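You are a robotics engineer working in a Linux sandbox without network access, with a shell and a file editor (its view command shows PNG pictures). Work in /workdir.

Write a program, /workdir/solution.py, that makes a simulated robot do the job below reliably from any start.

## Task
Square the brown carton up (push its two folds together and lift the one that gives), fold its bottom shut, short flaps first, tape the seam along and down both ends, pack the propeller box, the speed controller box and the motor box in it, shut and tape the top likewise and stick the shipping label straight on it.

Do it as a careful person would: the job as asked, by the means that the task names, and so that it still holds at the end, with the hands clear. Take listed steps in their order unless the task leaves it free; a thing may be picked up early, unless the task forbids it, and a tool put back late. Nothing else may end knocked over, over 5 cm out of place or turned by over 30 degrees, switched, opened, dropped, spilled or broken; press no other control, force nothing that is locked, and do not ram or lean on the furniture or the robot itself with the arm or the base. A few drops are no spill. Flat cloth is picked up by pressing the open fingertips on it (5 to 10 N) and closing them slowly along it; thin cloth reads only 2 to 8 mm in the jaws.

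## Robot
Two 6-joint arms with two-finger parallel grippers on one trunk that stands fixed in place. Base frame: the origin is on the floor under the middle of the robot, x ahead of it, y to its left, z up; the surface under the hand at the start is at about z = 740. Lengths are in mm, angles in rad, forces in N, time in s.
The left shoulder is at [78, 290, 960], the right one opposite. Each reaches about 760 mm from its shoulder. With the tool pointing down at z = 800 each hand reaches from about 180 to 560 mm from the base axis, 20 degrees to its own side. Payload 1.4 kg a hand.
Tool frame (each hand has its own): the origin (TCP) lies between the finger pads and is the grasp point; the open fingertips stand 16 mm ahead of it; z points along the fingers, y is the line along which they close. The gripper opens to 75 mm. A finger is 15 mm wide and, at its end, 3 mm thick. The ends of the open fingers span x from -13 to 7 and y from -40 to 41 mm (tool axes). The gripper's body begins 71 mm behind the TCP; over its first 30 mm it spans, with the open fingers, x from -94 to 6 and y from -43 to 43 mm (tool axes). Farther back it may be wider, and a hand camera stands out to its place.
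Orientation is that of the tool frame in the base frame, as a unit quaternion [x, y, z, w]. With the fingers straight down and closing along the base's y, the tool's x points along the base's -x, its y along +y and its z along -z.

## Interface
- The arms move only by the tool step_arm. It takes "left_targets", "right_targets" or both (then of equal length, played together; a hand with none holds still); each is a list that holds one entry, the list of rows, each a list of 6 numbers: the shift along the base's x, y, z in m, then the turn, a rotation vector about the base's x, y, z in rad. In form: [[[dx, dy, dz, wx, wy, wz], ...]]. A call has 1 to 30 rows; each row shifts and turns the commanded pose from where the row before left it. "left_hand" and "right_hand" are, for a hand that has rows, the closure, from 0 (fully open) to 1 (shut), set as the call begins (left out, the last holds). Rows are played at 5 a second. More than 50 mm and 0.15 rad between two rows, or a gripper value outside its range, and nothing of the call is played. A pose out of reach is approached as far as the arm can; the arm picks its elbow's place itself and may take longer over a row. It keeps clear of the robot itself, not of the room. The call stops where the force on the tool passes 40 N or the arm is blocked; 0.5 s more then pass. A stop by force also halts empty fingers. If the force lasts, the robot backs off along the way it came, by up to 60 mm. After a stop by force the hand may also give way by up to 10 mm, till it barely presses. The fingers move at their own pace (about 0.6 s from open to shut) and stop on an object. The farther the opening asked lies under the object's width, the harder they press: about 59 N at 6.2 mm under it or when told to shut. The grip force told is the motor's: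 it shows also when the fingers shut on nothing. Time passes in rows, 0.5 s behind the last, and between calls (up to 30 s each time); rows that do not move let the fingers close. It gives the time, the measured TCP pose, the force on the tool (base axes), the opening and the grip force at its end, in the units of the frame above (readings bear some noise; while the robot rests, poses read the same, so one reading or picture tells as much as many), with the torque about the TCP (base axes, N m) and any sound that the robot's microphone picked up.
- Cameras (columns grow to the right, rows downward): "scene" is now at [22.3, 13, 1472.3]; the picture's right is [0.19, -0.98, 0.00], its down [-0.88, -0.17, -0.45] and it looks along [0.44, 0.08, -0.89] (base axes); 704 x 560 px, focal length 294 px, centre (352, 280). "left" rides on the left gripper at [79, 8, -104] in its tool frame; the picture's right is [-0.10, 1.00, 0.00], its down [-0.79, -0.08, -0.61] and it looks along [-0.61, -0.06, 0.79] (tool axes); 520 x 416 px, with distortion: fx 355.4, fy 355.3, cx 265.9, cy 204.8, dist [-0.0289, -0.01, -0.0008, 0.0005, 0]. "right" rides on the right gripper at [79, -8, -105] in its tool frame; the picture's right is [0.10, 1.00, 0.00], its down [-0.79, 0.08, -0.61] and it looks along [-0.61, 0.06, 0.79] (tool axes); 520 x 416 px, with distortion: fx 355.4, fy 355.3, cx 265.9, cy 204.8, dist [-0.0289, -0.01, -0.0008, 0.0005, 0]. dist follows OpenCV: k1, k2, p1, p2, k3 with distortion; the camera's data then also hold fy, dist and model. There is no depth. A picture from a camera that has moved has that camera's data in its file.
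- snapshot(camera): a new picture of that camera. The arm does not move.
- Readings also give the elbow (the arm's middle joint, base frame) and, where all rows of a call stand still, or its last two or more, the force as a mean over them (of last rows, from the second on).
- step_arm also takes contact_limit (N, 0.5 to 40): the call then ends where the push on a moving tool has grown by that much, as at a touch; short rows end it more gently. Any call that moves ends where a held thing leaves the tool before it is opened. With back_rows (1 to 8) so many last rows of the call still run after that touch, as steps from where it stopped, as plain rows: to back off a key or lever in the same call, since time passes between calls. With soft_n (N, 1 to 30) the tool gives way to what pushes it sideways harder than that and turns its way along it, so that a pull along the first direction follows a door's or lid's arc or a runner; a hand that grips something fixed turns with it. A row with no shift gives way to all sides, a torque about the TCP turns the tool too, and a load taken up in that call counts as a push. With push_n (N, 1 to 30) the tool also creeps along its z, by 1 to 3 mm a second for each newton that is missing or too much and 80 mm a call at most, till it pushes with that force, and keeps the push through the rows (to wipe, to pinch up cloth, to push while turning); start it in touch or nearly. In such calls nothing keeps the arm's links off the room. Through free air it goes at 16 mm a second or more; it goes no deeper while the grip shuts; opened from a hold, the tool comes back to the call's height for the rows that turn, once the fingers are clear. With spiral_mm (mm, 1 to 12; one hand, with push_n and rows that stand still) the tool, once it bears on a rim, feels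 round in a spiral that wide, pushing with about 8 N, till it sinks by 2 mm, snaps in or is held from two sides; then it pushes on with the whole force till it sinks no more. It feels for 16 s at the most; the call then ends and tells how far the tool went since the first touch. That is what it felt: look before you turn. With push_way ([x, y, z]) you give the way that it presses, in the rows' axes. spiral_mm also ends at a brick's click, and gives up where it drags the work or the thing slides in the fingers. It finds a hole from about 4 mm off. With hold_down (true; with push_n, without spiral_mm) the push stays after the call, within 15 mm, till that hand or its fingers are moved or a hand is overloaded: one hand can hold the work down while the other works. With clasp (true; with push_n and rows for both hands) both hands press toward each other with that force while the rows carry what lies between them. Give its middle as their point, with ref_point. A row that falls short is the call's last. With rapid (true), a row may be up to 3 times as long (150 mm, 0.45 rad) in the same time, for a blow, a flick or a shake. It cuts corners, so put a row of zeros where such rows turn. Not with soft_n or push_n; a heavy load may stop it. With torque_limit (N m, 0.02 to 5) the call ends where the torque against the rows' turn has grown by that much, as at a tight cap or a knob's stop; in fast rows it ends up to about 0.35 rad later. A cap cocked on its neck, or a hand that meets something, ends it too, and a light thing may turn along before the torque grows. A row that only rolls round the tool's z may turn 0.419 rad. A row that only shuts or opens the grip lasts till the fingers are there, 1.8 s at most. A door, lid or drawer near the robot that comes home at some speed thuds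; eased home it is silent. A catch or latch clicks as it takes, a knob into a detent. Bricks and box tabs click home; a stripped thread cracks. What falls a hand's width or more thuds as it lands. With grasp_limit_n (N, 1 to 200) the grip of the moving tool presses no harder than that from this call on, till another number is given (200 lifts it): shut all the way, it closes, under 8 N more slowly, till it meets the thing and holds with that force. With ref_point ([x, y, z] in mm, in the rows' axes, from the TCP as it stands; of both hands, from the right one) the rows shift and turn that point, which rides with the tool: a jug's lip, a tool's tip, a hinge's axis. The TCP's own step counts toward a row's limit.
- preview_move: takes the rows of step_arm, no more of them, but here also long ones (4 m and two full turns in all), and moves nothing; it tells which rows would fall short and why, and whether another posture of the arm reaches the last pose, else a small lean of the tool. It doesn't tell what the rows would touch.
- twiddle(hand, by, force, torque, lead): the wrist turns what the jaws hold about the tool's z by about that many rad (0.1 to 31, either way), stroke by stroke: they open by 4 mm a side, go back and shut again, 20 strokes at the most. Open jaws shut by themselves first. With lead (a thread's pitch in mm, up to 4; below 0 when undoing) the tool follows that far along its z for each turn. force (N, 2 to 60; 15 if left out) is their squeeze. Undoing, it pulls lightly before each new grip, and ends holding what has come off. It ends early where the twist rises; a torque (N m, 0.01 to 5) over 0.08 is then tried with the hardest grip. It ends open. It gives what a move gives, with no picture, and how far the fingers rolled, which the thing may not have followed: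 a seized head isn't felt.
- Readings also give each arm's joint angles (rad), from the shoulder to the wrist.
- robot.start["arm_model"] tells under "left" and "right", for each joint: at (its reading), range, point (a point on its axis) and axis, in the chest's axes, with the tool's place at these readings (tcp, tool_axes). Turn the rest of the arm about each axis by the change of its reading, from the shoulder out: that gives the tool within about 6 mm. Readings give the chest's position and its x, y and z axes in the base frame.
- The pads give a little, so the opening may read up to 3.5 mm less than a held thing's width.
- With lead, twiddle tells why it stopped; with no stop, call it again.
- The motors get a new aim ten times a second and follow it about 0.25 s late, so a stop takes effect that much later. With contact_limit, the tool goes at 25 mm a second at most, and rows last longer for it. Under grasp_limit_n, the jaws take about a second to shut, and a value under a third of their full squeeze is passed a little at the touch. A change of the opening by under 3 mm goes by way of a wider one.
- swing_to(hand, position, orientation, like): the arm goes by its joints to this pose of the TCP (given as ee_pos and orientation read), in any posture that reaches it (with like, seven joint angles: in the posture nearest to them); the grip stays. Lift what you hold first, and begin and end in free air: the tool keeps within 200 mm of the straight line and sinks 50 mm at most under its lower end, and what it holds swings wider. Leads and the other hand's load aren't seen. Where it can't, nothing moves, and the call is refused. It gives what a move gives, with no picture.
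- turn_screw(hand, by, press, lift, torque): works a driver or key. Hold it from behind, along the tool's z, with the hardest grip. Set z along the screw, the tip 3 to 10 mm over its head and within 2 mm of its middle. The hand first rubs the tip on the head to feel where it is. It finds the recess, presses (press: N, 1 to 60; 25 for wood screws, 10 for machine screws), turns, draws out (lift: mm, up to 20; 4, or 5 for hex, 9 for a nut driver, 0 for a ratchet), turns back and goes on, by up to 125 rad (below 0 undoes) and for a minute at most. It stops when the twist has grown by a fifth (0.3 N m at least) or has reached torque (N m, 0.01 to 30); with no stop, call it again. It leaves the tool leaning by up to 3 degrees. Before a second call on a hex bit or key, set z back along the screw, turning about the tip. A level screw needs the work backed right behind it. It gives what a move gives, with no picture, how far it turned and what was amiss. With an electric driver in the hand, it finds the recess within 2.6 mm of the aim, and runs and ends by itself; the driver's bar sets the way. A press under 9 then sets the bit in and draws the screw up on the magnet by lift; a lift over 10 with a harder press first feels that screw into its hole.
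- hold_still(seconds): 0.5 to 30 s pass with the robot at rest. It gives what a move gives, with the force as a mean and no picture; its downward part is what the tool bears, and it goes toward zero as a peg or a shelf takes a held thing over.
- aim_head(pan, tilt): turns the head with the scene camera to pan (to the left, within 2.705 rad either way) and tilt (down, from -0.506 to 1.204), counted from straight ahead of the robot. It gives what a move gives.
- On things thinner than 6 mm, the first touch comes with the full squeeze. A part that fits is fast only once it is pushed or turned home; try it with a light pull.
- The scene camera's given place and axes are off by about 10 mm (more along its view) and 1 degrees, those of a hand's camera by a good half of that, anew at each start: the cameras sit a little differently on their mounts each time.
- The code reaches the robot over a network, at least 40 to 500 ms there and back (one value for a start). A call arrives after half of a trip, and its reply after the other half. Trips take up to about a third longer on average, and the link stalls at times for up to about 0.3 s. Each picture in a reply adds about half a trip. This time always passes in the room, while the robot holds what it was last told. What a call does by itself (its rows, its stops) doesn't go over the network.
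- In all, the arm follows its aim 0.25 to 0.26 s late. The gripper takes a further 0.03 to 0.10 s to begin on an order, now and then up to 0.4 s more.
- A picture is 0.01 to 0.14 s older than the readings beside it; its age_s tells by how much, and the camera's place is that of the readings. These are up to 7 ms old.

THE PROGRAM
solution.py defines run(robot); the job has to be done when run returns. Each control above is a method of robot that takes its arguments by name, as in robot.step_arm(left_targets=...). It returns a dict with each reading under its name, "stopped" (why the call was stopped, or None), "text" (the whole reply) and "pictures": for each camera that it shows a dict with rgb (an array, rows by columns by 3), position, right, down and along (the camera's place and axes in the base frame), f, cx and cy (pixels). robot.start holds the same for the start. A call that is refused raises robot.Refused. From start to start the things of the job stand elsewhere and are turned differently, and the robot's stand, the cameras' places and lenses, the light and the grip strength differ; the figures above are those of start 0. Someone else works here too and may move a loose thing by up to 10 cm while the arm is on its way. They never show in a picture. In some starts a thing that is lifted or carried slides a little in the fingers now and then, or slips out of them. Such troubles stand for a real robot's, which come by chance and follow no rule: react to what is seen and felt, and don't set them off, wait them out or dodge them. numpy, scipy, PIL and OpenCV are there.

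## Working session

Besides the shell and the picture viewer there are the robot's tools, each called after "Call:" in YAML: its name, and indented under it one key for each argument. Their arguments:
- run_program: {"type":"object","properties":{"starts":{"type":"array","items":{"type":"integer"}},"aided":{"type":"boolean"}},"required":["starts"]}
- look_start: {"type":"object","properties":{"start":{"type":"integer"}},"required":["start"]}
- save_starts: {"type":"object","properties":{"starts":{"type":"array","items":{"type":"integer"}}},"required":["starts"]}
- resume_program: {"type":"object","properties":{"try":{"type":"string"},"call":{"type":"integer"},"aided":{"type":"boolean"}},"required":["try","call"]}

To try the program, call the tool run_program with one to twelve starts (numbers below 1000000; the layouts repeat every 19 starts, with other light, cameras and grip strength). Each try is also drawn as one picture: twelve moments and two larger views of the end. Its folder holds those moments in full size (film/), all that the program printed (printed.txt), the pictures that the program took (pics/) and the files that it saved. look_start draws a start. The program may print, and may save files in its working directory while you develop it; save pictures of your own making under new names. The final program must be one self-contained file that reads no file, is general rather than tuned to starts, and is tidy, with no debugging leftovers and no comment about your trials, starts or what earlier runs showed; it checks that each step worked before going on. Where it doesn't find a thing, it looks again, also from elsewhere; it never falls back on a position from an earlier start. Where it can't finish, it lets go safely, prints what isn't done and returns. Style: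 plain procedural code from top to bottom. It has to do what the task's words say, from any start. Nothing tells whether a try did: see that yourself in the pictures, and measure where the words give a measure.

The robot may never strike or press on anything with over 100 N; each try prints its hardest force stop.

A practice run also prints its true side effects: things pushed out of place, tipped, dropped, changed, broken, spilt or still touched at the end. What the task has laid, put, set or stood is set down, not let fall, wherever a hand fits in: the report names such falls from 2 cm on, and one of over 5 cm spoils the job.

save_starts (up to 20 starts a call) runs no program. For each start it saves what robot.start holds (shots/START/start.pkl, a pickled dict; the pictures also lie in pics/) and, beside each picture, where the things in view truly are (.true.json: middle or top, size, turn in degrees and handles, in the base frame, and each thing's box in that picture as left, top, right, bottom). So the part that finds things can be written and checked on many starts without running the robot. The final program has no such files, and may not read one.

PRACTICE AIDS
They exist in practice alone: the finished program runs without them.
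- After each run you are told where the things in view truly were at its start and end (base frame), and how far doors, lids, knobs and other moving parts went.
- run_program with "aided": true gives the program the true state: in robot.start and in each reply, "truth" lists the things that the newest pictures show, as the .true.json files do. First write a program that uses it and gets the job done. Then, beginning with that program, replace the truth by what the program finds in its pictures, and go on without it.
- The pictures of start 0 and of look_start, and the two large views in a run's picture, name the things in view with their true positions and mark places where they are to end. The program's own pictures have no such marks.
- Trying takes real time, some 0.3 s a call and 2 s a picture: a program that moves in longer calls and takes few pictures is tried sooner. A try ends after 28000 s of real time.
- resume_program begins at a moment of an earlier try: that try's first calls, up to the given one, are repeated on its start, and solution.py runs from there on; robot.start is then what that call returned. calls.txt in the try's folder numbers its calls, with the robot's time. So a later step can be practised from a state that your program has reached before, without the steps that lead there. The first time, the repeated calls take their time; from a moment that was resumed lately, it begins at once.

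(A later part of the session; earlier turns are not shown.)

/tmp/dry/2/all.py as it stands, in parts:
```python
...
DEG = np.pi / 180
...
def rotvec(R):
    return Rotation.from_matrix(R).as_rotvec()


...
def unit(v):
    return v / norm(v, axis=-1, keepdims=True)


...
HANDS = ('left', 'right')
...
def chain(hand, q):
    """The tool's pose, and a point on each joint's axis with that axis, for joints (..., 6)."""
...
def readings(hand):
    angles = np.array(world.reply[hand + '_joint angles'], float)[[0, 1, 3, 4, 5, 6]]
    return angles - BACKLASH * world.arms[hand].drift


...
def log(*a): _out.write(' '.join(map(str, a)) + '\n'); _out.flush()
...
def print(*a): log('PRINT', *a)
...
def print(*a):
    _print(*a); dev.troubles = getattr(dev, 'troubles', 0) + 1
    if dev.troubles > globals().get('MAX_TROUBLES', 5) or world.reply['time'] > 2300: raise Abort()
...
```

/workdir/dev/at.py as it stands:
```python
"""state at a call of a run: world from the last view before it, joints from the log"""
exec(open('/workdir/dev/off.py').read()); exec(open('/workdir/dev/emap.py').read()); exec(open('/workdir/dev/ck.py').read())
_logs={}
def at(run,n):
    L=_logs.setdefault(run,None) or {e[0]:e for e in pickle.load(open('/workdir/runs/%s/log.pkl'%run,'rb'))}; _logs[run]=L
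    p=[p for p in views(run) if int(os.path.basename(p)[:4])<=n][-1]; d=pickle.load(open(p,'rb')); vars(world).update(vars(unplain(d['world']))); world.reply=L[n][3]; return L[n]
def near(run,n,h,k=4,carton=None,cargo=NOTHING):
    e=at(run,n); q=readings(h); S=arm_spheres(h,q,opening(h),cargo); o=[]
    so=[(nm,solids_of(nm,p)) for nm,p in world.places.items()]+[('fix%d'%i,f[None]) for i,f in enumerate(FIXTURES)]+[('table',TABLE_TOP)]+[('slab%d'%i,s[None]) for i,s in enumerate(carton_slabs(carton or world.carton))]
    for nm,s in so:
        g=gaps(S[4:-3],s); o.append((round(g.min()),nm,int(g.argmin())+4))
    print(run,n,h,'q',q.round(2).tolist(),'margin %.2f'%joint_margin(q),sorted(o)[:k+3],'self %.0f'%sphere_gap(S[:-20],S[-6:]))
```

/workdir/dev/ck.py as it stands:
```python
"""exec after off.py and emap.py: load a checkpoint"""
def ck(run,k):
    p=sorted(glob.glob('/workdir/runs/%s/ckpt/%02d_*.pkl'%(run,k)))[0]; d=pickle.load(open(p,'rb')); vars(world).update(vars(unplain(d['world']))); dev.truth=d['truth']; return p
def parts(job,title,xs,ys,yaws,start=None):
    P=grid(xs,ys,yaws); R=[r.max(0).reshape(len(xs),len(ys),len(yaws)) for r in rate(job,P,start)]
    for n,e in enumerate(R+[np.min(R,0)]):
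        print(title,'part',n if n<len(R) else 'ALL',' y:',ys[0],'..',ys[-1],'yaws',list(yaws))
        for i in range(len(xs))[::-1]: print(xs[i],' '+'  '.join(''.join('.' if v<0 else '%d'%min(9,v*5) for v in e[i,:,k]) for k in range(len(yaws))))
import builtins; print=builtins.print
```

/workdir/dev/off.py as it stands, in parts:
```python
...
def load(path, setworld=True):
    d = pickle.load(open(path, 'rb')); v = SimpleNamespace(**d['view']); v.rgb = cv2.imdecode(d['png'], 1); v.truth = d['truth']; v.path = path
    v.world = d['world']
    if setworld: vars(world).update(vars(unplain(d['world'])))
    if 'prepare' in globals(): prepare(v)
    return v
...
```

```bash
cd /workdir; sed -n 846,960p runs/053_start44/out.txt | grep -v "park\|withdraw\|FIND\|ease" | cut -c1-150 | sed 's/  */ /g' | head -70; cat > /tmp/t.py <<'EOF'
exec(open('/workdir/dev/at.py').read())
run='053_start44'
import re
lines=open('/workdir/runs/%s/out.txt'%run).read().split('\n')
ns=[int(l.split()[0]) for l in lines[845:906] if ' work l' in l]
for n in ns:
    e=at(run,n); s,w,d,t,c=e[4]['left']; q=readings('left')
    p0,R0=chain('left',q)[:2]; p1,R1=chain('left',s)[:2]
    print(n,'q',q.round(2).tolist(),'sent-q',((s-q)/DEG).round(0).tolist(),'dp %.0f'%norm(p1-p0),'dR %.0f'%(norm(rotvec(R1@R0.T))/DEG),'w-q',((w-q)/DEG).round(0).tolist(), e[3]['left_ft_force'])
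EOF
python3 /tmp/t.py
```

```text
STEP 10 fold the long top flaps cpu 197
 542 >> arrange long_folding
 542 >> carry long_folding
 543 1508 approach r [ 376. -346. 820.] e [ 0.5 -3.2 -2.9] [-0.3 0.3 -0.2] F [ 0.2 1. -0.4] w0
 543 1508 approach l [385. -72. 820.] e [-4.6 1.8 0.2] [ 0.4 0.7 -0.5] F [ 0.8 -0.7 -0.7] w0
 545 1511 work l [385. -88. 805.] e [-0.9 1.2 -0.2] [ 0.2 0.6 -0. ] F [ 0.4 -0.9 -0.9] w0
 545 1511 work r [ 376. -330. 805.] e [ 1.5 -2. -2.4] [-0.5 -0.1 -0. ] F [-0.2 0.1 0.7] w0
 546 1512 settle r [ 376. -330. 805.] e [-1.7 0.8 -1.1] [ 0.4 0.7 -0.2] F [ 0.3 0. -0.1] w0
 547 1514 work l [385. -98. 805.] e [-4.2 -3.4 1.3] [-0.4 0.5 -0.4] F [ 0.6 -0.1 0.4] w0
 547 1514 work r [ 377. -320. 805.] e [-1. 1.4 0.5] [ 0.8 0.1 -0.2] F [ 0.1 1.6 -1.4] w0
 548 1516 work l [385. -98. 805.] e [-4.7 -3.4 1.3] [-0.2 1. -0.3] F [ 0.7 -3.9 0.2] w0
 548 1516 work r [ 377. -320. 805.] e [-1.8 1.8 0.6] [ 0.6 0.1 -0.3] F [ 0.2 4.9 -1. ] w0
 549 1520 work l [ 354. -119. 805.] e [4.9 0.6 2.1] [-0.1 -0.2 0.4] F [-0.4 -5.9 -1.4] w0
 549 1520 work r [ 346. -341. 805.] e [-1.4 7.1 0.5] [ 1.6 -0. 0.1] F [-0.5 2.8 0.7] w0
 550 1521 catch_up l [ 349. -123. 805.] e [4.4 1.3 1.3] [-0. -0.3 0.6] F [-0.6 -5.5 -1. ] w0
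 550 1521 catch_up r [ 348. -345. 805.] e [-4.3 7.2 1.9] [ 2. 0.5 -0.1] F [ 0.3 4.1 -1.3] w0
 551 1523 work l [ 354. -109. 805.] e [-2.6 -0. -1.8] [ 0.3 0.6 -0.1] F [0.4 0.1 0.4] w0
 551 1523 work r [ 346. -351. 805.] e [-1.5 1.4 0.5] [0.4 0. 0. ] F [ 0.1 0.2 -0.7] w0
 552 1525 work l [355. -93. 820.] e [-1.2 0.1 -0.1] [ 0.2 0.4 -0.1] F [ 0.3 -0.3 -0.2] w0
 552 1525 work r [ 345. -367. 820.] e [-3.1 1.1 -1.1] [ 0.5 0.5 -0.1] F [ 0.4 0.6 -0.8] w0
 554 SEEN T3 [ 357.5 -228.5 -0.8] wall 90 flaps [90 87 90 87 3 86 0 86] q 0.6862295793433595
 TRUE T3 [ 350.4 -226.5 -0.1] wall 90 flaps [90 90 90 90 0 88 1 88] known 11111111 res 0.7 err [ 7.1 -2. -0.7]
 << arrange [None]
 555 1535 approach l [288. -80. 906.] e [-2.6 -2.3 -3.5] [ 0.8 0.3 -0.1] F [-0.2 4.4 3.2] w34
 557 1538 work l [ 287. -143. 888.] e [ 0.1 -0.9 -0.7] [0.8 0.5 0.2] F [0.1 0.6 1.3] w34
 558 1540 bend_long_fl l [ 287. -143. 888.] e [ 0.1 -1.1 -1.3] [0.7 0.5 0.1] F [-0. 0.8 1.3] w3
 559 1542 work l [ 287. -143. 888.] e [ 0.7 -0.5 -1.5] [0.9 0.1 0.2] F [-0.2 1.1 -5.8] w3
 560 1545 work l [ 297. -143. 887.] e [-0.7 -0.3 -1.4] [ 0.8 -1.4 -0.1] F [-0.2 2.5 -5.1] w3
 561 1547 work l [ 307. -143. 883.] e [-0.5 -1.2 -1.5] [ 0.6 -0.8 -0.5] F [ 0.2 1. -5.9] w3
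 562 1549 work l [ 316. -143. 878.] e [-0.1 -0.8 -1.5] [ 0.5 -0.7 -0.3] F [ 0.2 0.6 -6. ] w3
 563 1552 work l [ 324. -143. 871.] e [-0.2 -1. -1.4] [ 0.2 -0.6 -0.3] F [ 0.2 0.4 -6.5] w3
 564 1554 work l [ 330. -143. 863.] e [-0.4 -0.9 -2.1] [ 0.1 -0.3 -0.1] F [ 0.1 0.5 -6.8] w3
 565 1556 work l [ 334. -143. 853.] e [-0.7 -0.6 -1.8] [ 0.1 -0.2 -0.1] F [ 0.2 0.3 -7. ] w3
 567 1564 work l [ 322. -143. 874.] e [ 0.7 -0.7 -1.6] [0.3 0.2 0.2] F [-0. 0.3 -0.5] w3
 568 1566 bend_long_fl l [ 322. -143. 874.] e [-1.1 1.5 -5.3] [1.2 0.6 0.1] F [ 0.3 -0.3 0.6] w24
 569 1569 work l [335. -81. 887.] e [-1.4 -0.6 0.4] [ 0.4 0.4 -0.2] F [0.6 0.1 0.7] w24
 571 SEEN T3 [ 360.5 -227.9 0.3] wall 90 flaps [90 87 90 87 3 86 41 86] q 0.6974733468009892
 TRUE T3 [ 353.5 -225.8 0.8] wall 90 flaps [90 90 90 87 0 88 41 88] known 11101111 res 0.7 err [ 7.1 -2.1 -0.4]
 571 >> arrange long_folding
 << arrange [None]
 572 1579 approach l [428. -80. 906.] e [-4.7 1.7 -4. ] [ 0.6 0.5 -0.3] F [0.4 0.1 0.5] w34
 574 1583 work l [ 430. -142. 888.] e [-3.4 0.9 -2. ] [0.6 0.7 0. ] F [0.3 0.3 0.5] w34
 575 1585 bend_long_fl l [ 430. -142. 888.] e [-1.6 0.9 -2.6] [0.7 0.5 0.5] F [-0.2 0.9 1. ] w3
 576 1587 work l [ 430. -142. 888.] e [-1.1 1. -2.5] [0.8 0.2 0.5] F [-0.3 0.9 -6.2] w3
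 577 1590 work l [ 420. -142. 886.] e [ 0.5 1.3 -1.6] [0.8 1. 0.6] F [ 0.1 -0.2 -6.7] w3
 578 1592 work l [ 410. -143. 883.] e [ 1. 0.9 -0.4] [0.6 1.3 0.8] F [ 0.1 -0.4 -6.9] w3
 579 1594 work l [ 402. -143. 878.] e [0.7 1. 0. ] [0.7 1.4 0.7] F [ 0.4 -0.8 -6.9] w3
 !! stopped in row 7 (left hand): the arm was blocked; the commanded pose is now the measured one
 580 1597 work l [ 394. -143. 871.] e [ 0.3 1.5 -0.9] [0.3 0.7 0.9] F [-2.4 4.6 2.2] w3
PRINT fold the long top flaps: stopped in row 7 (left hand): the arm was blocked; the commanded pose is now the measured one
 588 SEEN T3 [ 354.9 -222.8 4.8] wall 90 flaps [90 87 90 87 25 86 41 86] q 0.7017980944400806
 TRUE T3 [ 347.7 -221. 5.4] wall 90 flaps [90 90 90 90 22 88 41 88] known 11111111 res 0.8 err [ 7.2 -1.8 -0.6]
 588 >> arrange long_folding
 588 >> carry long_folding
 589 1623 approach r [ 366. -359. 820.] e [-3.7 1.9 -1.4] [-0.1 0.3 0. ] F [-0. -0.4 1.2] w0
 589 1623 approach l [343. -86. 820.] e [-5.1 0.9 -2.4] [ 0.4 0.7 -0.4] F [0.5 0.6 0.8] w0
 591 1625 work l [ 345. -102. 805.] e [-0.1 2.8 -2.8] [ 0.3 0.2 -0. ] F [-0.2 -0.8 -0.6] w0
 591 1625 work r [ 365. -343. 805.] e [-2.8 1.6 -2.6] [-0. 0.4 -0.2] F [-0.1 -0.6 1.4] w0
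 592 1627 settle l [ 345. -102. 805.] e [ 1.9 -1.9 1.2] [-0.2 -0.2 0.2] F [-0.2 0.3 0.3] w0
 592 1627 settle r [ 365. -343. 805.] e [-0.7 -0.2 -0.5] [-0. 0.3 -0. ] F [0.2 0.1 0. ] w0
 593 1629 work l [ 346. -112. 805.] e [ 1.6 -3.3 3.5] [-0.5 -0.4 -0.1] F [ 0.1 -0.7 -0.1] w0
 593 1629 work r [ 364. -334. 805.] e [-0.7 1.1 1.8] [ 0.5 0.1 -0.1] F [ 0.1 1.3 -1.1] w0
 594 1631 work l [ 346. -112. 805.] e [ 0.7 -3.8 3.3] [-0.5 -0.3 -0.1] F [ 0.5 -3.8 0.3] w0
 594 1631 work r [ 364. -334. 805.] e [-0.3 1.5 1.6] [ 0.4 0.1 -0.1] F [-0.3 4.3 -0.5] w0
 595 1634 work l [ 399. -119. 805.] e [-9. -5.5 2.1] [-0.7 1. -1. ] F [ 0.9 -3.2 0.3] w0
 595 1634 work r [ 391. -341. 805.] e [-1.3 2. -0.5] [0.1 0.5 0.5] F [0.4 3.4 1.2] w0
 596 1636 catch_up l [ 408. -117. 805.] e [-6.9 -6.8 1. ] [-0.7 0.8 -1.4] F [ 0.8 -3.2 0.5] w0
 596 1636 catch_up r [ 393. -339. 805.] e [-1.1 -0.2 -0.1] [ 0.1 0.6 -0.1] F [ 0.6 4.8 -0.4] w0
 597 1638 work l [ 399. -109. 805.] e [-1.2 -1.2 -1.2] [ 0.2 0. -0.4] F [0.2 0.6 0.8] w0
 597 1638 work r [ 391. -351. 805.] e [1.1 1.3 0.4] [ 0.2 -0.1 0.3] F [-0.1 -0.8 0.6] w0
545 q [0.69, 0.69, 1.7, 0.23, 1.25, 0.73] sent-q [1.0, 1.0, -1.0, -1.0, 1.0, 1.0] dp 9 dR 1 w-q [0.0, -0.0, 0.0, -1.0, 0.0, 0.0] [-4.9, 4.1, 2.4]
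547 q [0.72, 0.71, 1.67, 0.23, 1.25, 0.75] sent-q [0.0, 1.0, -1.0, -0.0, 1.0, 0.0] dp 8 dR 1 w-q [-0.0, 0.0, 0.0, -0.0, 0.0, -0.0] [-4.7, 5.7, 1.0]
548 q [0.72, 0.71, 1.67, 0.24, 1.25, 0.76] sent-q [1.0, 1.0, -1.0, -4.0, -2.0, 1.0] dp 22 dR 4 w-q [-0.0, -0.0, 0.0, -1.0, 1.0, -1.0] [-4.1, 7.7, 1.5]
549 q [0.79, 0.68, 1.72, 0.18, 1.31, 0.82] sent-q [2.0, -2.0, 1.0, -5.0, -2.0, 2.0] dp 35 dR 6 w-q [0.0, 0.0, 1.0, -0.0, -0.0, 0.0] [7.1, -0.6, -1.7]
551 q [0.78, 0.66, 1.76, 0.18, 1.29, 0.81] sent-q [-0.0, -2.0, 1.0, -1.0, -1.0, -1.0] dp 10 dR 2 w-q [0.0, -0.0, 0.0, -1.0, 0.0, -0.0] [4.2, -5.2, -1.6]
552 q [0.75, 0.6, 1.8, 0.21, 1.28, 0.78] sent-q [-0.0, -1.0, 1.0, 0.0, -1.0, -1.0] dp 7 dR 1 w-q [0.0, 0.0, 0.0, -1.0, 0.0, 0.0] [4.4, -5.1, -0.5]
557 q [0.9, 0.48, 2.18, -0.67, 0.94, -0.16] sent-q [0.0, 1.0, -0.0, -2.0, 0.0, 0.0] dp 5 dR 1 w-q [-0.0, 0.0, 1.0, -2.0, -0.0, -0.0] [-2.4, 4.7, 2.4]
559 q [0.9, 0.48, 2.18, -0.67, 0.94, -0.17] sent-q [0.0, 3.0, 2.0, 6.0, 2.0, 1.0] dp 65 dR 12 w-q [-0.0, 0.0, 1.0, -2.0, -1.0, 0.0] [0.4, 0.3, 9.9]
560 q [0.84, 0.53, 2.1, -0.61, 0.83, -0.03] sent-q [-1.0, 4.0, 1.0, 6.0, 0.0, 2.0] dp 59 dR 12 w-q [-0.0, 0.0, 0.0, -1.0, -1.0, 2.0] [-2.3, 2.0, 8.3]
561 q [0.79, 0.61, 2.0, -0.58, 0.72, 0.16] sent-q [-0.0, 3.0, 2.0, 5.0, 2.0, 1.0] dp 55 dR 11 w-q [-0.0, -0.0, 1.0, -2.0, -0.0, 1.0] [-3.5, 1.7, 9.5]
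562 q [0.75, 0.7, 1.92, -0.59, 0.63, 0.35] sent-q [-0.0, 4.0, 2.0, 3.0, 2.0, 1.0] dp 48 dR 9 w-q [0.0, 0.0, 1.0, -2.0, -0.0, 1.0] [-1.9, 1.7, 8.6]
563 q [0.72, 0.8, 1.84, -0.64, 0.54, 0.57] sent-q [-0.0, 3.0, 1.0, 3.0, 2.0, 0.0] dp 45 dR 8 w-q [0.0, -0.0, 0.0, -1.0, -0.0, 1.0] [-2.9, 2.7, 9.2]
564 q [0.69, 0.91, 1.78, -0.75, 0.48, 0.83] sent-q [-0.0, 3.0, 1.0, 3.0, 2.0, -1.0] dp 42 dR 8 w-q [0.0, -0.0, 0.0, -0.0, -0.0, 1.0] [-2.9, 2.1, 9.7]
565 q [0.68, 1.03, 1.71, -0.91, 0.42, 1.13] sent-q [-0.0, 3.0, 1.0, 3.0, 1.0, -1.0] dp 41 dR 7 w-q [0.0, -0.0, 0.0, -0.0, -0.0, 0.0] [-2.3, 1.7, 9.4]
567 q [0.73, 0.77, 1.87, -0.63, 0.57, 0.52] sent-q [0.0, -1.0, 1.0, 1.0, 1.0, -1.0] dp 5 dR 1 w-q [-0.0, -0.0, 0.0, -0.0, -0.0, -0.0] [4.5, -3.2, 0.3]
569 q [0.59, 0.64, 2.0, -0.52, 0.44, 0.39] sent-q [-0.0, -1.0, 1.0, -1.0, -1.0, -0.0] dp 6 dR 1 w-q [0.0, 0.0, 0.0, -1.0, -0.0, 0.0] [4.0, -3.7, -2.7]
574 q [0.67, 0.74, 1.7, -0.39, 0.75, -0.31] sent-q [0.0, 2.0, -1.0, -1.0, 0.0, 0.0] dp 9 dR 1 w-q [-0.0, 0.0, -0.0, -1.0, -0.0, -0.0] [-5.3, 4.9, 2.1]
576 q [0.67, 0.74, 1.7, -0.38, 0.76, -0.32] sent-q [0.0, 4.0, 1.0, 6.0, 2.0, 1.0] dp 69 dR 12 w-q [-0.0, 0.0, -0.0, -1.0, -1.0, 0.0] [-2.5, 1.7, 8.1]
577 q [0.71, 0.69, 1.82, -0.5, 0.85, -0.46] sent-q [0.0, 2.0, 3.0, 5.0, 2.0, -1.0] dp 62 dR 10 w-q [0.0, 0.0, 0.0, -1.0, -1.0, -0.0] [4.1, -2.0, 6.7]
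578 q [0.75, 0.67, 1.93, -0.64, 0.93, -0.6] sent-q [0.0, 2.0, 3.0, 6.0, 1.0, -1.0] dp 68 dR 11 w-q [0.0, 0.0, 0.0, -2.0, -1.0, -1.0] [2.4, -0.9, 5.5]
579 q [0.79, 0.67, 2.03, -0.79, 1.01, -0.75] sent-q [0.0, 4.0, 3.0, 6.0, 1.0, -0.0] dp 87 dR 13 w-q [0.0, 1.0, 0.0, -2.0, -1.0, -1.0] [-0.1, 1.9, 9.8]
580 q [0.83, 0.71, 2.11, -0.98, 1.09, -0.91] sent-q [0.0, 4.0, 2.0, 9.0, 0.0, 0.0] dp 92 dR 15 w-q [-0.0, 1.0, -0.0, -0.0, -1.0, -1.0] [-1.1, 0.5, 1.2]
```

```bash
cd /workdir; cat > /tmp/t.py <<'EOF'
exec(open('/workdir/dev/at.py').read())
import glob
res=[];st=[]
for d in sorted(glob.glob('/workdir/runs/05[0-3]*'))+sorted(glob.glob('/workdir/runs/04[5-9]*')):
    try: L=pickle.load(open(d+'/log.pkl','rb'))
    except Exception: continue
    for i,e in enumerate(L):
        if e[1]!='step_arm': continue
        for h in HANDS:
            if h+'_targets' not in e[2]: continue
            q=np.array(e[3][h+'_joint angles'])[[0,1,3,4,5,6]]; s=e[4][h][0]
            p0,R0=chain(h,q)[:2]; p1,R1=chain(h,s)[:2]
            rec=(round(norm(p1-p0)),round(norm(rotvec(R1@R0.T))/DEG),d[-11:],e[0],h[0],((s-q)/DEG).round(0).astype(int).tolist())
            if e[3]['stopped']:
                if 'blocked' in e[3]['stopped'] and h in e[3]['stopped']: st.append(rec+(e[3]['stopped'][:18],len(e[2][h+'_targets'][0])))
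            else: res.append(rec)
res.sort(reverse=True)
for r in res[:25]: print(r)
print(); res.sort(key=lambda r:-r[1])
for r in res[:8]: print(r)
print()
for r in st: print(r)
EOF
python3 /tmp/t.py
```

```text
(140, 31, '/048_start8', 549, 'l', [1, 8, 4, 15, 2, 5])
(133, 35, '/048_start1', 561, 'l', [2, 8, 4, 18, 1, 5])
(133, 31, '/048_start8', 534, 'l', [1, 8, 4, 14, 2, 5])
(132, 39, '/048_start1', 541, 'l', [2, 8, 5, 20, -2, 6])
(132, 33, '/048_start8', 515, 'l', [2, 9, 4, 17, 0, 4])
(129, 24, '/048_start7', 138, 'r', [7, 1, -4, -14, -12, 0])
(123, 31, '/048_start8', 514, 'l', [1, 8, 4, 15, 3, 4])
(123, 31, '/048_start1', 560, 'l', [1, 8, 3, 16, 3, 5])
(121, 34, '/048_start1', 540, 'l', [2, 8, 5, 15, 2, 7])
(121, 17, '050_start16', 525, 'l', [1, 7, 3, 8, 3, -6])
(120, 21, '/048_start7', 137, 'r', [7, 1, -3, -13, -10, 1])
(120, 19, '051_start45', 219, 'l', [1, 7, 3, 12, 3, -6])
(118, 23, '/050_start0', 183, 'l', [0, 6, 3, 14, 2, -4])
(117, 22, '/048_start0', 105, 'r', [6, 0, -3, -14, -10, 2])
(115, 15, '053_start54', 592, 'l', [1, 8, 2, 7, 7, -14])
(114, 18, '/050_start8', 460, 'l', [1, 7, 3, 8, 3, -6])
(113, 22, '/048_start1', 355, 'l', [0, 6, 5, 10, 8, 1])
(112, 21, '/048_start7', 383, 'l', [0, 5, 4, 10, 8, 0])
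(110, 19, '/048_start1', 559, 'l', [0, 4, 3, 12, 2, -1])
(109, 19, '051_start42', 551, 'l', [0, 4, 3, 12, 1, 1])
(107, 21, '/048_start8', 278, 'l', [0, 5, 4, 9, 8, 0])
(107, 18, '/048_start8', 548, 'l', [0, 5, 2, 11, 2, 0])
(106, 18, '051_start42', 550, 'l', [0, 4, 3, 10, 2, 1])
(105, 19, '053_start54', 680, 'l', [0, 6, 3, 9, 7, 0])
(105, 19, '053_start45', 578, 'l', [0, 7, 2, 8, 8, 0])

(132, 39, '/048_start1', 541, 'l', [2, 8, 5, 20, -2, 6])
(133, 35, '/048_start1', 561, 'l', [2, 8, 4, 18, 1, 5])
(121, 34, '/048_start1', 540, 'l', [2, 8, 5, 15, 2, 7])
(132, 33, '/048_start8', 515, 'l', [2, 9, 4, 17, 0, 4])
(140, 31, '/048_start8', 549, 'l', [1, 8, 4, 15, 2, 5])
(133, 31, '/048_start8', 534, 'l', [1, 8, 4, 14, 2, 5])
(123, 31, '/048_start8', 514, 'l', [1, 8, 4, 15, 3, 4])
(123, 31, '/048_start1', 560, 'l', [1, 8, 3, 16, 3, 5])

(113, 19, '051_start42', 510, 'l', [0, 5, 2, 12, 1, 1], 'stopped in row 13 ', 13)
(112, 19, '051_start42', 524, 'l', [0, 4, 3, 11, 1, 1], 'stopped in row 10 ', 10)
(115, 21, '051_start42', 552, 'l', [0, 4, 2, 13, 1, 2], 'stopped in row 10 ', 10)
(86, 19, '051_start44', 220, 'l', [0, 2, 3, 13, 2, 1], 'stopped in row 13 ', 13)
(105, 19, '051_start44', 584, 'l', [0, 4, 2, 12, 0, 1], 'stopped in row 13 ', 13)
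(99, 18, '051_start44', 613, 'l', [0, 4, 2, 10, 3, 1], 'stopped in row 6 (', 6)
(96, 18, '051_start51', 280, 'l', [1, 3, 3, 11, 2, 1], 'stopped in row 13 ', 13)
(111, 18, '051_start54', 516, 'l', [1, 5, 3, 10, 1, 1], 'stopped in row 13 ', 13)
(113, 19, '051_start54', 543, 'l', [0, 5, 3, 11, 1, 1], 'stopped in row 10 ', 10)
(114, 20, '051_start54', 570, 'l', [0, 5, 3, 11, 1, 1], 'stopped in row 10 ', 10)
(107, 19, '051_start54', 595, 'l', [0, 4, 3, 11, 2, 1], 'stopped in row 10 ', 10)
(110, 20, '051_start57', 550, 'l', [1, 4, 2, 12, 1, 2], 'stopped in row 13 ', 13)
(91, 15, '053_start44', 580, 'l', [0, 4, 2, 9, 0, 0], 'stopped in row 7 (', 7)
(94, 16, '053_start44', 609, 'l', [0, 4, 2, 10, 1, 1], 'stopped in row 5 (', 5)
(89, 15, '053_start44', 623, 'l', [0, 4, 3, 9, 1, 1], 'stopped in row 5 (', 5)
(88, 16, '053_start44', 636, 'l', [0, 4, 2, 10, 2, 1], 'stopped in row 5 (', 5)
(89, 16, '053_start44', 650, 'l', [0, 3, 3, 9, 1, 1], 'stopped in row 5 (', 5)
(131, 22, '/048_start1', 579, 'l', [0, 5, 4, 13, 1, 0], 'stopped in row 6 (', 6)
(138, 22, '/048_start1', 592, 'l', [0, 6, 4, 13, 1, 0], 'stopped in row 6 (', 6)
(145, 23, '/048_start1', 605, 'l', [0, 6, 4, 13, 1, 0], 'stopped in row 6 (', 6)
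(107, 21, '/048_start7', 328, 'l', [1, 4, 2, 13, 2, 2], 'stopped in row 8 (', 8)
(154, 40, '/048_start8', 535, 'l', [2, 9, 5, 20, -2, 7], 'stopped in row 8 (', 8)
(163, 39, '/048_start8', 550, 'l', [2, 9, 4, 19, -1, 7], 'stopped in row 8 (', 8)
(131, 21, '/048_start8', 563, 'l', [0, 6, 3, 12, 1, 0], 'stopped in row 6 (', 6)
(136, 21, '/048_start8', 576, 'l', [0, 6, 3, 13, 2, 0], 'stopped in row 6 (', 6)
```

```bash
cd /workdir; cat > /tmp/t.py <<'EOF'
exec(open('/workdir/dev/at.py').read())
import glob
res=[]
for d in sorted(glob.glob('/workdir/runs/05[0-3]*'))+sorted(glob.glob('/workdir/runs/04[8-9]*')):
    try: L=pickle.load(open(d+'/log.pkl','rb'))
    except Exception: continue
    prev=None
    for i,e in enumerate(L):
        if e[1]=='step_arm' and prev is not None:
          for h in HANDS:
            if h+'_targets' not in e[2]: continue
            J=lambda r: np.array(r[h+'_joint angles'])[[0,1,3,4,5,6]]
            rows=np.array(e[2][h+'_targets'][0]); s=e[4][h][0]
            pe,Re=chain(h,s)[:2]; ps=pe-rows[:,:3].sum(0)*1000
            a0=chain(h,J(prev[3]))[0]; a1=chain(h,J(e[3]))[0]
            blocked=bool(e[3]['stopped']) and 'blocked' in e[3]['stopped'] and h in e[3]['stopped']
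            if e[3]['stopped'] and not blocked: continue
            k=int(e[3]['stopped'].split()[3]) if blocked else len(rows)
            pk=ps+rows[:k,:3].sum(0)*1000
            u=unit(pk-ps+1e-9)
            res.append((blocked,d[-11:],e[0],h[0],k,len(rows),'err %.0f->%.0f'%(norm(ps-a0),norm(pk-a1)),'cmd %.0f act %.0f along %.0f'%(norm(pk-ps),norm(a1-a0),(a1-a0)@u),'erralong %.0f'%((pk-a1)@u),'t %.1f'%(e[3]['time']-prev[3]['time']),norm(pk-a1),norm(pk-ps),(pk-a1)@u))
        if h+'_joint angles' in e[3]: prev=e
for r in res:
    if r[0]: print(*r[1:-3])
print()
ok=[r for r in res if not r[0] and r[-2]>8]; ok.sort(key=lambda r:-r[-1])
for r in ok[:30]: print(*r[1:-3])
EOF
python3 /tmp/t.py
```

```text
Traceback (most recent call last):
  File "/tmp/t.py", line 22, in <module>
    if h+'_joint angles' in e[3]: prev=e
       ^
NameError: name 'h' is not defined
```

```bash
cd /workdir; sed -i "s/if h+'_joint angles' in e\[3\]: prev=e/if 'left_joint angles' in e[3]: prev=e/" /tmp/t.py; python3 /tmp/t.py
```

```text
051_start42 510 l 13 13 err 87->113 cmd 41 act 19 along 16 erralong 109 t 4.0
051_start42 524 l 10 10 err 100->112 cmd 16 act 9 along 6 erralong 98 t 3.4
051_start42 552 l 10 10 err 109->115 cmd 16 act 9 along 8 erralong 103 t 3.4
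051_start44 220 l 13 13 err 80->86 cmd 25 act 18 along 18 erralong 80 t 4.0
051_start44 584 l 13 13 err 81->105 cmd 40 act 19 along 17 erralong 102 t 3.9
051_start44 613 l 6 6 err 11->99 cmd 90 act 1 along 1 erralong 99 t 2.6
051_start51 280 l 13 13 err 73->96 cmd 38 act 17 along 16 erralong 93 t 3.8
051_start54 516 l 13 13 err 81->111 cmd 45 act 18 along 16 erralong 108 t 3.9
051_start54 543 l 10 10 err 89->113 cmd 34 act 11 along 10 erralong 111 t 3.3
051_start54 570 l 10 10 err 97->114 cmd 25 act 9 along 8 erralong 111 t 3.2
051_start54 595 l 10 10 err 103->107 cmd 10 act 9 along 8 erralong 83 t 3.3
051_start57 550 l 13 13 err 102->110 cmd 25 act 16 along 15 erralong 102 t 4.0
053_start44 580 l 7 7 err 86->91 cmd 13 act 8 along 8 erralong 85 t 2.8
053_start44 609 l 5 5 err 89->94 cmd 8 act 4 along 4 erralong 88 t 2.4
053_start44 623 l 5 5 err 84->89 cmd 8 act 4 along 3 erralong 84 t 2.5
053_start44 636 l 5 5 err 10->88 cmd 80 act 0 along 0 erralong 87 t 2.4
053_start44 650 l 5 5 err 83->89 cmd 8 act 4 along 3 erralong 83 t 2.4
/048_start1 579 l 6 6 err 14->131 cmd 120 act 1 along 1 erralong 131 t 2.4
/048_start1 592 l 6 6 err 16->138 cmd 125 act 1 along 1 erralong 138 t 2.3
/048_start1 605 l 6 6 err 16->145 cmd 130 act 1 along -1 erralong 145 t 2.4
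/048_start7 328 l 8 8 err 101->107 cmd 11 act 5 along 4 erralong 99 t 2.7
/048_start8 535 l 8 8 err 133->154 cmd 8 act 23 along -2 erralong 105 t 2.7
/048_start8 550 l 8 8 err 140->163 cmd 8 act 24 along -2 erralong 108 t 2.7
/048_start8 563 l 6 6 err 18->131 cmd 114 act 1 along -1 erralong 131 t 2.4
/048_start8 576 l 6 6 err 17->136 cmd 120 act 0 along 0 erralong 136 t 2.3

/048_start7 138 r 3 3 err 120->129 cmd 15 act 6 along 5 erralong 125 t 1.3
/048_start7 137 r 3 3 err 105->120 cmd 17 act 2 along 1 erralong 116 t 1.2
/048_start0 105 r 3 3 err 102->117 cmd 16 act 1 along 1 erralong 114 t 1.5
051_start45 219 l 13 13 err 90->120 cmd 23 act 13 along -8 erralong 114 t 3.2
/048_start1 559 l 6 6 err 11->110 cmd 107 act 6 along 5 erralong 110 t 1.8
053_start54 592 l 7 7 err 99->115 cmd 11 act 16 along -3 erralong 109 t 2.1
/048_start8 548 l 6 6 err 14->107 cmd 101 act 6 along 6 erralong 107 t 1.8
/048_start1 351 l 8 8 err 25->105 cmd 85 act 5 along 4 erralong 105 t 2.2
051_start54 594 l 6 6 err 12->103 cmd 100 act 7 along 7 erralong 103 t 1.9
/048_start7 379 l 8 8 err 25->103 cmd 80 act 5 along 2 erralong 103 t 2.2
051_start54 568 l 6 6 err 10->102 cmd 100 act 5 along 5 erralong 102 t 1.9
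/048_start7 136 r 3 3 err 89->105 cmd 17 act 0 along 0 erralong 101 t 1.2
050_start16 525 l 30 30 err 84->121 cmd 72 act 48 along 43 erralong 101 t 6.7
/048_start0 104 r 3 3 err 87->102 cmd 17 act 2 along 2 erralong 100 t 1.6
051_start42 551 l 10 10 err 106->109 cmd 17 act 15 along 15 erralong 100 t 3.0
051_start54 541 l 6 6 err 11->100 cmd 98 act 6 along 6 erralong 100 t 2.0
051_start42 523 l 6 6 err 8->100 cmd 100 act 6 along 6 erralong 100 t 2.2
051_start42 549 l 6 6 err 10->100 cmd 97 act 6 along 6 erralong 99 t 2.2
051_start57 549 l 13 13 err 80->102 cmd 42 act 22 along 21 erralong 99 t 3.5
/048_start1 561 l 8 8 err 123->133 cmd 8 act 11 along 4 erralong 99 t 2.2
/048_start8 270 l 8 8 err 26->99 cmd 76 act 6 along 3 erralong 99 t 2.4
/048_start1 335 l 5 5 err 87->102 cmd 17 act 2 along 2 erralong 98 t 1.6
050_start16 578 l 6 6 err 5->98 cmd 104 act 6 along 5 erralong 97 t 1.9
050_start16 539 l 6 6 err 6->97 cmd 104 act 6 along 6 erralong 97 t 1.9
/050_start1 474 l 8 8 err 103->104 cmd 11 act 9 along 9 erralong 97 t 2.3
053_start45 572 l 8 8 err 31->97 cmd 70 act 4 along 3 erralong 96 t 2.3
/050_start8 486 l 29 29 err 88->102 cmd 48 act 36 along 35 erralong 96 t 6.5
/050_start8 460 l 30 30 err 77->114 cmd 71 act 49 along 42 erralong 96 t 6.6
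050_start16 116 r 4 4 err 88->96 cmd 8 act 1 along 0 erralong 96 t 1.5
053_start54 675 l 8 8 err 26->96 cmd 74 act 5 along 3 erralong 96 t 2.4
```

```bash
cd /workdir; cat > /tmp/t.py <<'EOF'
exec(open('/workdir/dev/at.py').read())
import glob
e=at('053_start44',580); print(e[3]['text']); 
res=[]
for d in sorted(glob.glob('/workdir/runs/05[0-3]*'))+sorted(glob.glob('/workdir/runs/04[8-9]*')):
    try: L=pickle.load(open(d+'/log.pkl','rb'))
    except Exception: continue
    prev=None
    for i,e in enumerate(L):
        if e[1]=='step_arm' and prev is not None:
          for h in HANDS:
            if h+'_targets' not in e[2]: continue
            J=lambda r: np.array(r[h+'_joint angles'])[[0,1,3,4,5,6]]
            s=e[4][h][0]; pe,Re=chain(h,s)[:2]; a1,R1=chain(h,J(e[3]))[:2]
            blocked=bool(e[3]['stopped']) and 'blocked' in e[3]['stopped'] and h in e[3]['stopped']
            if e[3]['stopped'] and not blocked: continue
            rows=np.array(e[2][h+'_targets'][0])
            if norm(pe-a1)>84: res.append((blocked,d[-11:],e[0],h[0],len(rows),'last %.1f'%(norm(rows[-1,:3])*1000),'err',(pe-a1).round(0).astype(int),(rotvec(Re@R1.T)/DEG).round(0).astype(int),'aim',s.round(2).tolist(),'F',np.round(e[3][h+'_ft_force']).astype(int)))
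        if 'left_joint angles' in e[3]: prev=e
for r in res:
    if r[0]: print(*r[1:])
print()
ok=[r for r in res if not r[0] and r[3]=='l' and r[10][3]<-0.4 and r[10][5]<-0.3]
for r in ok[::2][:40]: print(*r[1:])
EOF
python3 /tmp/t.py | sed 's/  */ /g; s/\[ /[/g; s/,//g'
```

```text
time: 1597.0
left_ee_pos: [396.1 -136.3 857.2]
left_orientation: [0.684 0.386 -0.166 0.597]
left_ft_force: [-1.1 0.5 1.2]
left_moment: [0.3 0.21 0.2]
left_width: 2.7
left_gripper_force: 53.2
left_joint angles: [0.829 0.714 0.0 2.108 -0.984 1.087 -0.913]
left_elbow: [190.1 158.1 1159.1]
right_ee_pos: [293.0 -431.9 1003.0]
right_orientation: [0.251 0.959 -0.041 0.122]
right_ft_force: [0.6 0.0 -0.8]
right_moment: [-0.02 0.04 -0.02]
right_width: 0.0
right_gripper_force: 40.3
right_joint angles: [-0.504 -0.082 0.0 1.799 1.168 1.59 0.005]
right_elbow: [58.1 -298.9 1223.0]
left joints allow a turn about the tool's z of: [1.047 -2.967]
chest position: [-0.1 0.1 960.0]
chest axes: [[1.0 0.0 0.0001] [0.0 1.0 0.0] [-0.0001 0.0 1.0]]
head pan tilt: [-0.3 1.082]
stops so far: 1
stopped in row 7 (left hand): the arm was blocked; the commanded pose is now the measured one
051_start42 510 l 13 last 0.0 err [-30 34 -104] [14 13 1] aim [0.86 0.83 2.07 -0.8 1.04 -0.96] F [0 0 1]
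051_start42 524 l 10 last 0.0 err [-32 38 -100] [14 12 1] aim [0.87 0.74 2.13 -0.77 1.13 -0.8] F [0 0 2]
051_start42 552 l 10 last 0.0 err [-25 31 -108] [15 14 1] aim [0.91 0.98 2.12 -1.13 1.12 -1.28] F [0 2 2]
051_start44 220 l 13 last 0.0 err [-27 22 -78] [11 15 2] aim [0.66 0.57 2.53 -1.06 0.86 -1.27] F [0 -1 1]
051_start44 584 l 13 last 0.0 err [-35 35 -92] [13 13 0] aim [0.83 0.8 2.14 -0.79 1.07 -0.92] F [-2 0 2]
051_start44 613 l 6 last 0.0 err [-34 31 -87] [12 13 2] aim [0.69 0.84 1.78 -0.35 0.86 -0.63] F [-1 1 2]
051_start51 280 l 13 last 0.0 err [-34 27 -86] [11 14 2] aim [0.66 0.47 2.3 -0.62 0.93 -1.0] F [0 0 0]
051_start54 516 l 13 last 0.0 err [-34 27 -102] [12 14 1] aim [0.74 0.94 1.8 -0.65 0.85 -0.98] F [0 2 2]
051_start54 543 l 10 last 0.0 err [-30 30 -105] [13 14 1] aim [0.78 0.93 1.92 -0.8 0.93 -1.05] F [0 2 1]
051_start54 570 l 10 last 0.0 err [-30 30 -105] [13 14 1] aim [0.79 0.93 1.94 -0.84 0.95 -1.07] F [-1 1 1]
051_start54 595 l 10 last 0.0 err [-30 30 -98] [13 14 2] aim [0.76 0.89 1.84 -0.63 0.88 -0.91] F [0 0 1]
051_start57 550 l 13 last 0.0 err [-33 26 -102] [13 15 1] aim [0.77 1.0 2.11 -1.1 1.04 -1.3] F [0 2 1]
053_start44 580 l 7 last 0.0 err [-28 30 -81] [11 10 0] aim [0.83 0.79 2.15 -0.83 1.09 -0.91] F [-1 0 1]
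053_start44 609 l 5 last 0.0 err [-30 28 -84] [11 12 1] aim [0.78 0.88 2.05 -0.85 1.01 -1.04] F [-1 0 1]
053_start44 623 l 5 last 0.0 err [-31 29 -78] [11 11 1] aim [0.76 0.77 2.03 -0.65 1.03 -0.76] F [-1 1 1]
053_start44 636 l 5 last 0.0 err [-30 28 -78] [11 12 2] aim [0.74 0.76 1.97 -0.54 0.99 -0.64] F [-1 1 0]
053_start44 650 l 5 last 0.0 err [-31 30 -77] [11 11 1] aim [0.76 0.77 2.04 -0.66 1.04 -0.75] F [-2 1 1]
/048_start1 579 l 6 last 0.0 err [-30 50 -117] [19 11 1] aim [1.01 0.71 2.01 -0.56 1.24 -0.06] F [0 0 3]
/048_start1 592 l 6 last 0.0 err [-30 52 -124] [19 11 1] aim [1.03 0.77 1.9 -0.51 1.29 -0.04] F [0 2 2]
/048_start1 605 l 6 last 0.0 err [-30 54 -132] [20 11 1] aim [1.04 0.84 1.78 -0.45 1.33 -0.02] F [-1 1 2]
/048_start7 328 l 8 last 0.0 err [-29 19 -102] [11 18 2] aim [0.66 0.65 2.4 -1.06 1.06 -1.27] F [-1 1 1]
/048_start8 535 l 8 last 0.0 err [-57 15 -143] [22 32 -4] aim [0.7 1.31 1.27 -0.66 0.42 1.08] F [1 3 1]
/048_start8 550 l 8 last 0.0 err [-56 12 -153] [23 31 -4] aim [0.75 1.34 1.22 -0.65 0.54 1.12] F [0 2 1]
/048_start8 563 l 6 last 0.0 err [-26 47 -120] [18 10 1] aim [1.02 0.9 1.64 -0.35 1.23 -0.06] F [-1 0 3]
/048_start8 576 l 6 last 0.0 err [-26 48 -125] [19 10 1] aim [1.05 0.98 1.5 -0.29 1.3 -0.03] F [0 1 2]

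/050_start0 182 l 30 last 1.9 err [-28 33 -91] [16 8 -1] aim [0.83 0.25 2.65 -0.77 1.4 -1.12] F [-1 10 27]
/050_start1 198 l 30 last 2.0 err [-24 17 -83] [10 15 3] aim [0.59 0.47 2.45 -0.93 0.84 -1.15] F [0 2 11]
/050_start1 473 l 30 last 2.0 err [-29 27 -95] [12 14 0] aim [0.76 0.89 2.1 -0.99 0.94 -1.12] F [4 -3 9]
050_start16 222 l 30 last 2.0 err [-23 22 -93] [12 13 3] aim [0.72 0.55 2.32 -0.85 1.0 -1.1] F [2 5 9]
050_start16 525 l 30 last 2.1 err [-30 37 -111] [16 6 0] aim [0.86 0.84 2.06 -0.78 1.27 -1.13] F [0 6 21]
/050_start8 193 l 8 last 0.0 err [-21 17 -82] [10 14 2] aim [0.66 0.54 2.6 -1.18 0.96 -1.29] F [0 3 10]
/050_start8 485 l 6 last 0.0 err [-29 27 -79] [10 13 2] aim [0.68 0.77 1.91 -0.49 0.84 -0.66] F [-2 4 9]
051_start42 509 l 13 last 0.0 err [-27 29 -78] [11 10 1] aim [0.79 0.76 1.89 -0.5 0.9 -0.66] F [4 -4 7]
051_start42 549 l 6 last 0.0 err [-30 32 -89] [13 13 2] aim [0.78 0.8 1.86 -0.46 0.89 -0.62] F [-3 2 9]
051_start42 551 l 10 last 0.0 err [-27 34 -99] [14 13 1] aim [0.88 0.86 2.1 -0.91 1.06 -1.05] F [-2 2 12]
051_start45 219 l 13 last 0.0 err [-23 25 -116] [17 9 1] aim [0.78 0.63 2.41 -1.07 0.99 -1.28] F [-1 10 26]
051_start48 220 l 13 last 0.0 err [-26 21 -83] [11 14 2] aim [0.72 0.59 2.5 -1.07 0.92 -1.35] F [1 2 10]
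051_start54 185 l 13 last 0.0 err [-20 20 -85] [12 14 2] aim [0.75 0.55 2.53 -1.14 1.03 -1.26] F [2 2 9]
051_start54 569 l 10 last 0.0 err [-27 29 -88] [12 12 2] aim [0.76 0.87 1.85 -0.62 0.89 -0.88] F [4 -2 7]
051_start56 245 l 13 last 0.0 err [-24 23 -81] [10 13 2] aim [0.65 0.36 2.43 -0.7 0.9 -1.02] F [0 3 11]
051_start57 549 l 13 last 0.0 err [-35 28 -92] [12 13 1] aim [0.73 0.84 2.05 -0.76 0.96 -0.99] F [-1 3 11]
053_start42 532 l 7 last 0.0 err [-23 26 -85] [12 10 1] aim [0.87 0.89 2.08 -0.99 1.04 -1.13] F [0 -1 9]
053_start44 579 l 7 last 0.0 err [-28 29 -76] [10 9 1] aim [0.79 0.75 2.08 -0.68 1.03 -0.76] F [0 2 10]
053_start45 503 l 7 last 0.0 err [-24 23 -78] [10 10 0] aim [0.79 0.78 2.15 -0.9 1.02 -0.96] F [2 1 8]
053_start45 505 l 7 last 0.0 err [-19 20 -80] [11 11 0] aim [0.84 0.95 2.2 -1.23 1.12 -1.27] F [2 0 8]
053_start54 591 l 7 last 0.0 err [-24 23 -94] [12 4 0] aim [0.79 0.94 1.93 -0.9 0.9 -1.13] F [1 4 18]
053_start54 616 l 5 last 0.0 err [-25 25 -78] [10 12 2] aim [0.73 0.86 1.72 -0.44 0.8 -0.69] F [2 0 8]
053_start54 620 l 5 last 0.0 err [-25 23 -88] [11 6 0] aim [0.8 0.9 1.97 -0.89 0.94 -1.08] F [1 2 15]
053_start54 622 l 5 last 0.0 err [-21 19 -87] [12 11 1] aim [0.83 1.0 2.01 -1.1 0.98 -1.27] F [-2 3 8]
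/048_start1 297 l 8 last 0.0 err [-27 17 -92] [11 17 1] aim [0.64 0.62 2.46 -1.13 0.87 -1.29] F [2 -2 10]
/048_start8 212 l 30 last 1.9 err [-27 19 -89] [12 8 1] aim [0.54 0.4 2.6 -0.96 0.87 -1.15] F [-1 8 27]
```

```bash
cd /workdir; cat > /tmp/t.py <<'EOF'
exec(open('/workdir/dev/at.py').read())
import glob,re
for d in sorted(glob.glob('/workdir/runs/053*')):
    L={e[0]:e for e in pickle.load(open(d+'/log.pkl','rb'))}
    step=None; out={}
    for l in open(d+'/out.txt'):
        if l.startswith('STEP'): step=int(l.split()[1])
        if step in (5,10) and ' work l' in l and l.rstrip().endswith(('w3','w2','w4')):
            e=L[int(l.split()[0])]; q=np.array(e[3]['left_joint angles'])[[0,1,3,4,5,6]]
            out.setdefault(step,[]).append('%.0f/%.0f'%(norm(chain('left',e[4]['left'][0])[0]-chain('left',q)[0]),norm(e[3]['left_ft_force'])))
    for k,v in out.items(): print(d[-7:],k,' '.join(v))
EOF
python3 /tmp/t.py
```

```text
start42 5 50/7 41/7 35/8 31/7 27/8 26/8 22/8 6/5 54/8 51/9 56/9 61/8 73/12 74/11 73/10 1/2
start42 10 68/8 59/10 53/11 48/10 43/10 41/9 40/9 4/5 73/8 63/8 67/9 77/8 91/9 92/9 93/10 6/2
start44 5 49/9 42/7 38/9 31/9 30/8 28/9 25/9 4/5 51/8 49/8 55/9 61/7 73/9 75/9 75/9 4/1
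start44 10 64/10 59/9 55/10 48/9 45/10 42/10 41/10 4/6 68/9 61/8 67/6 86/10 91/2 81/13 68/6 82/9 89/10 94/1 84/10 89/1 88/1 83/10 89/2
start45 5 48/7 44/10 41/9 39/9 34/9 32/9 30/9 4/5 53/9 50/8 56/8 60/8 75/10 77/9 77/9 7/2
start45 10 59/9 55/10 51/10 46/11 41/9 40/10 37/9 1/4 64/9 59/8 64/9 79/8 85/8 86/9 84/9 7/2
start48 5 50/8 41/9 37/9 35/9 31/10 30/11 28/8 5/4 59/7 52/9 57/8 61/8 75/10 76/9 77/9 4/1
start54 5 53/7 43/8 38/7 31/8 28/8 25/8 22/7 4/6 56/9 53/8 58/8 64/8 76/10 76/10 76/9 3/3
start54 10 60/8 53/10 49/10 47/9 42/10 41/10 39/13 6/8 71/9 57/9 63/9 68/8 90/8 99/18 115/34 85/9 68/7 79/7 90/8 94/15 91/10 91/9 7/2
```

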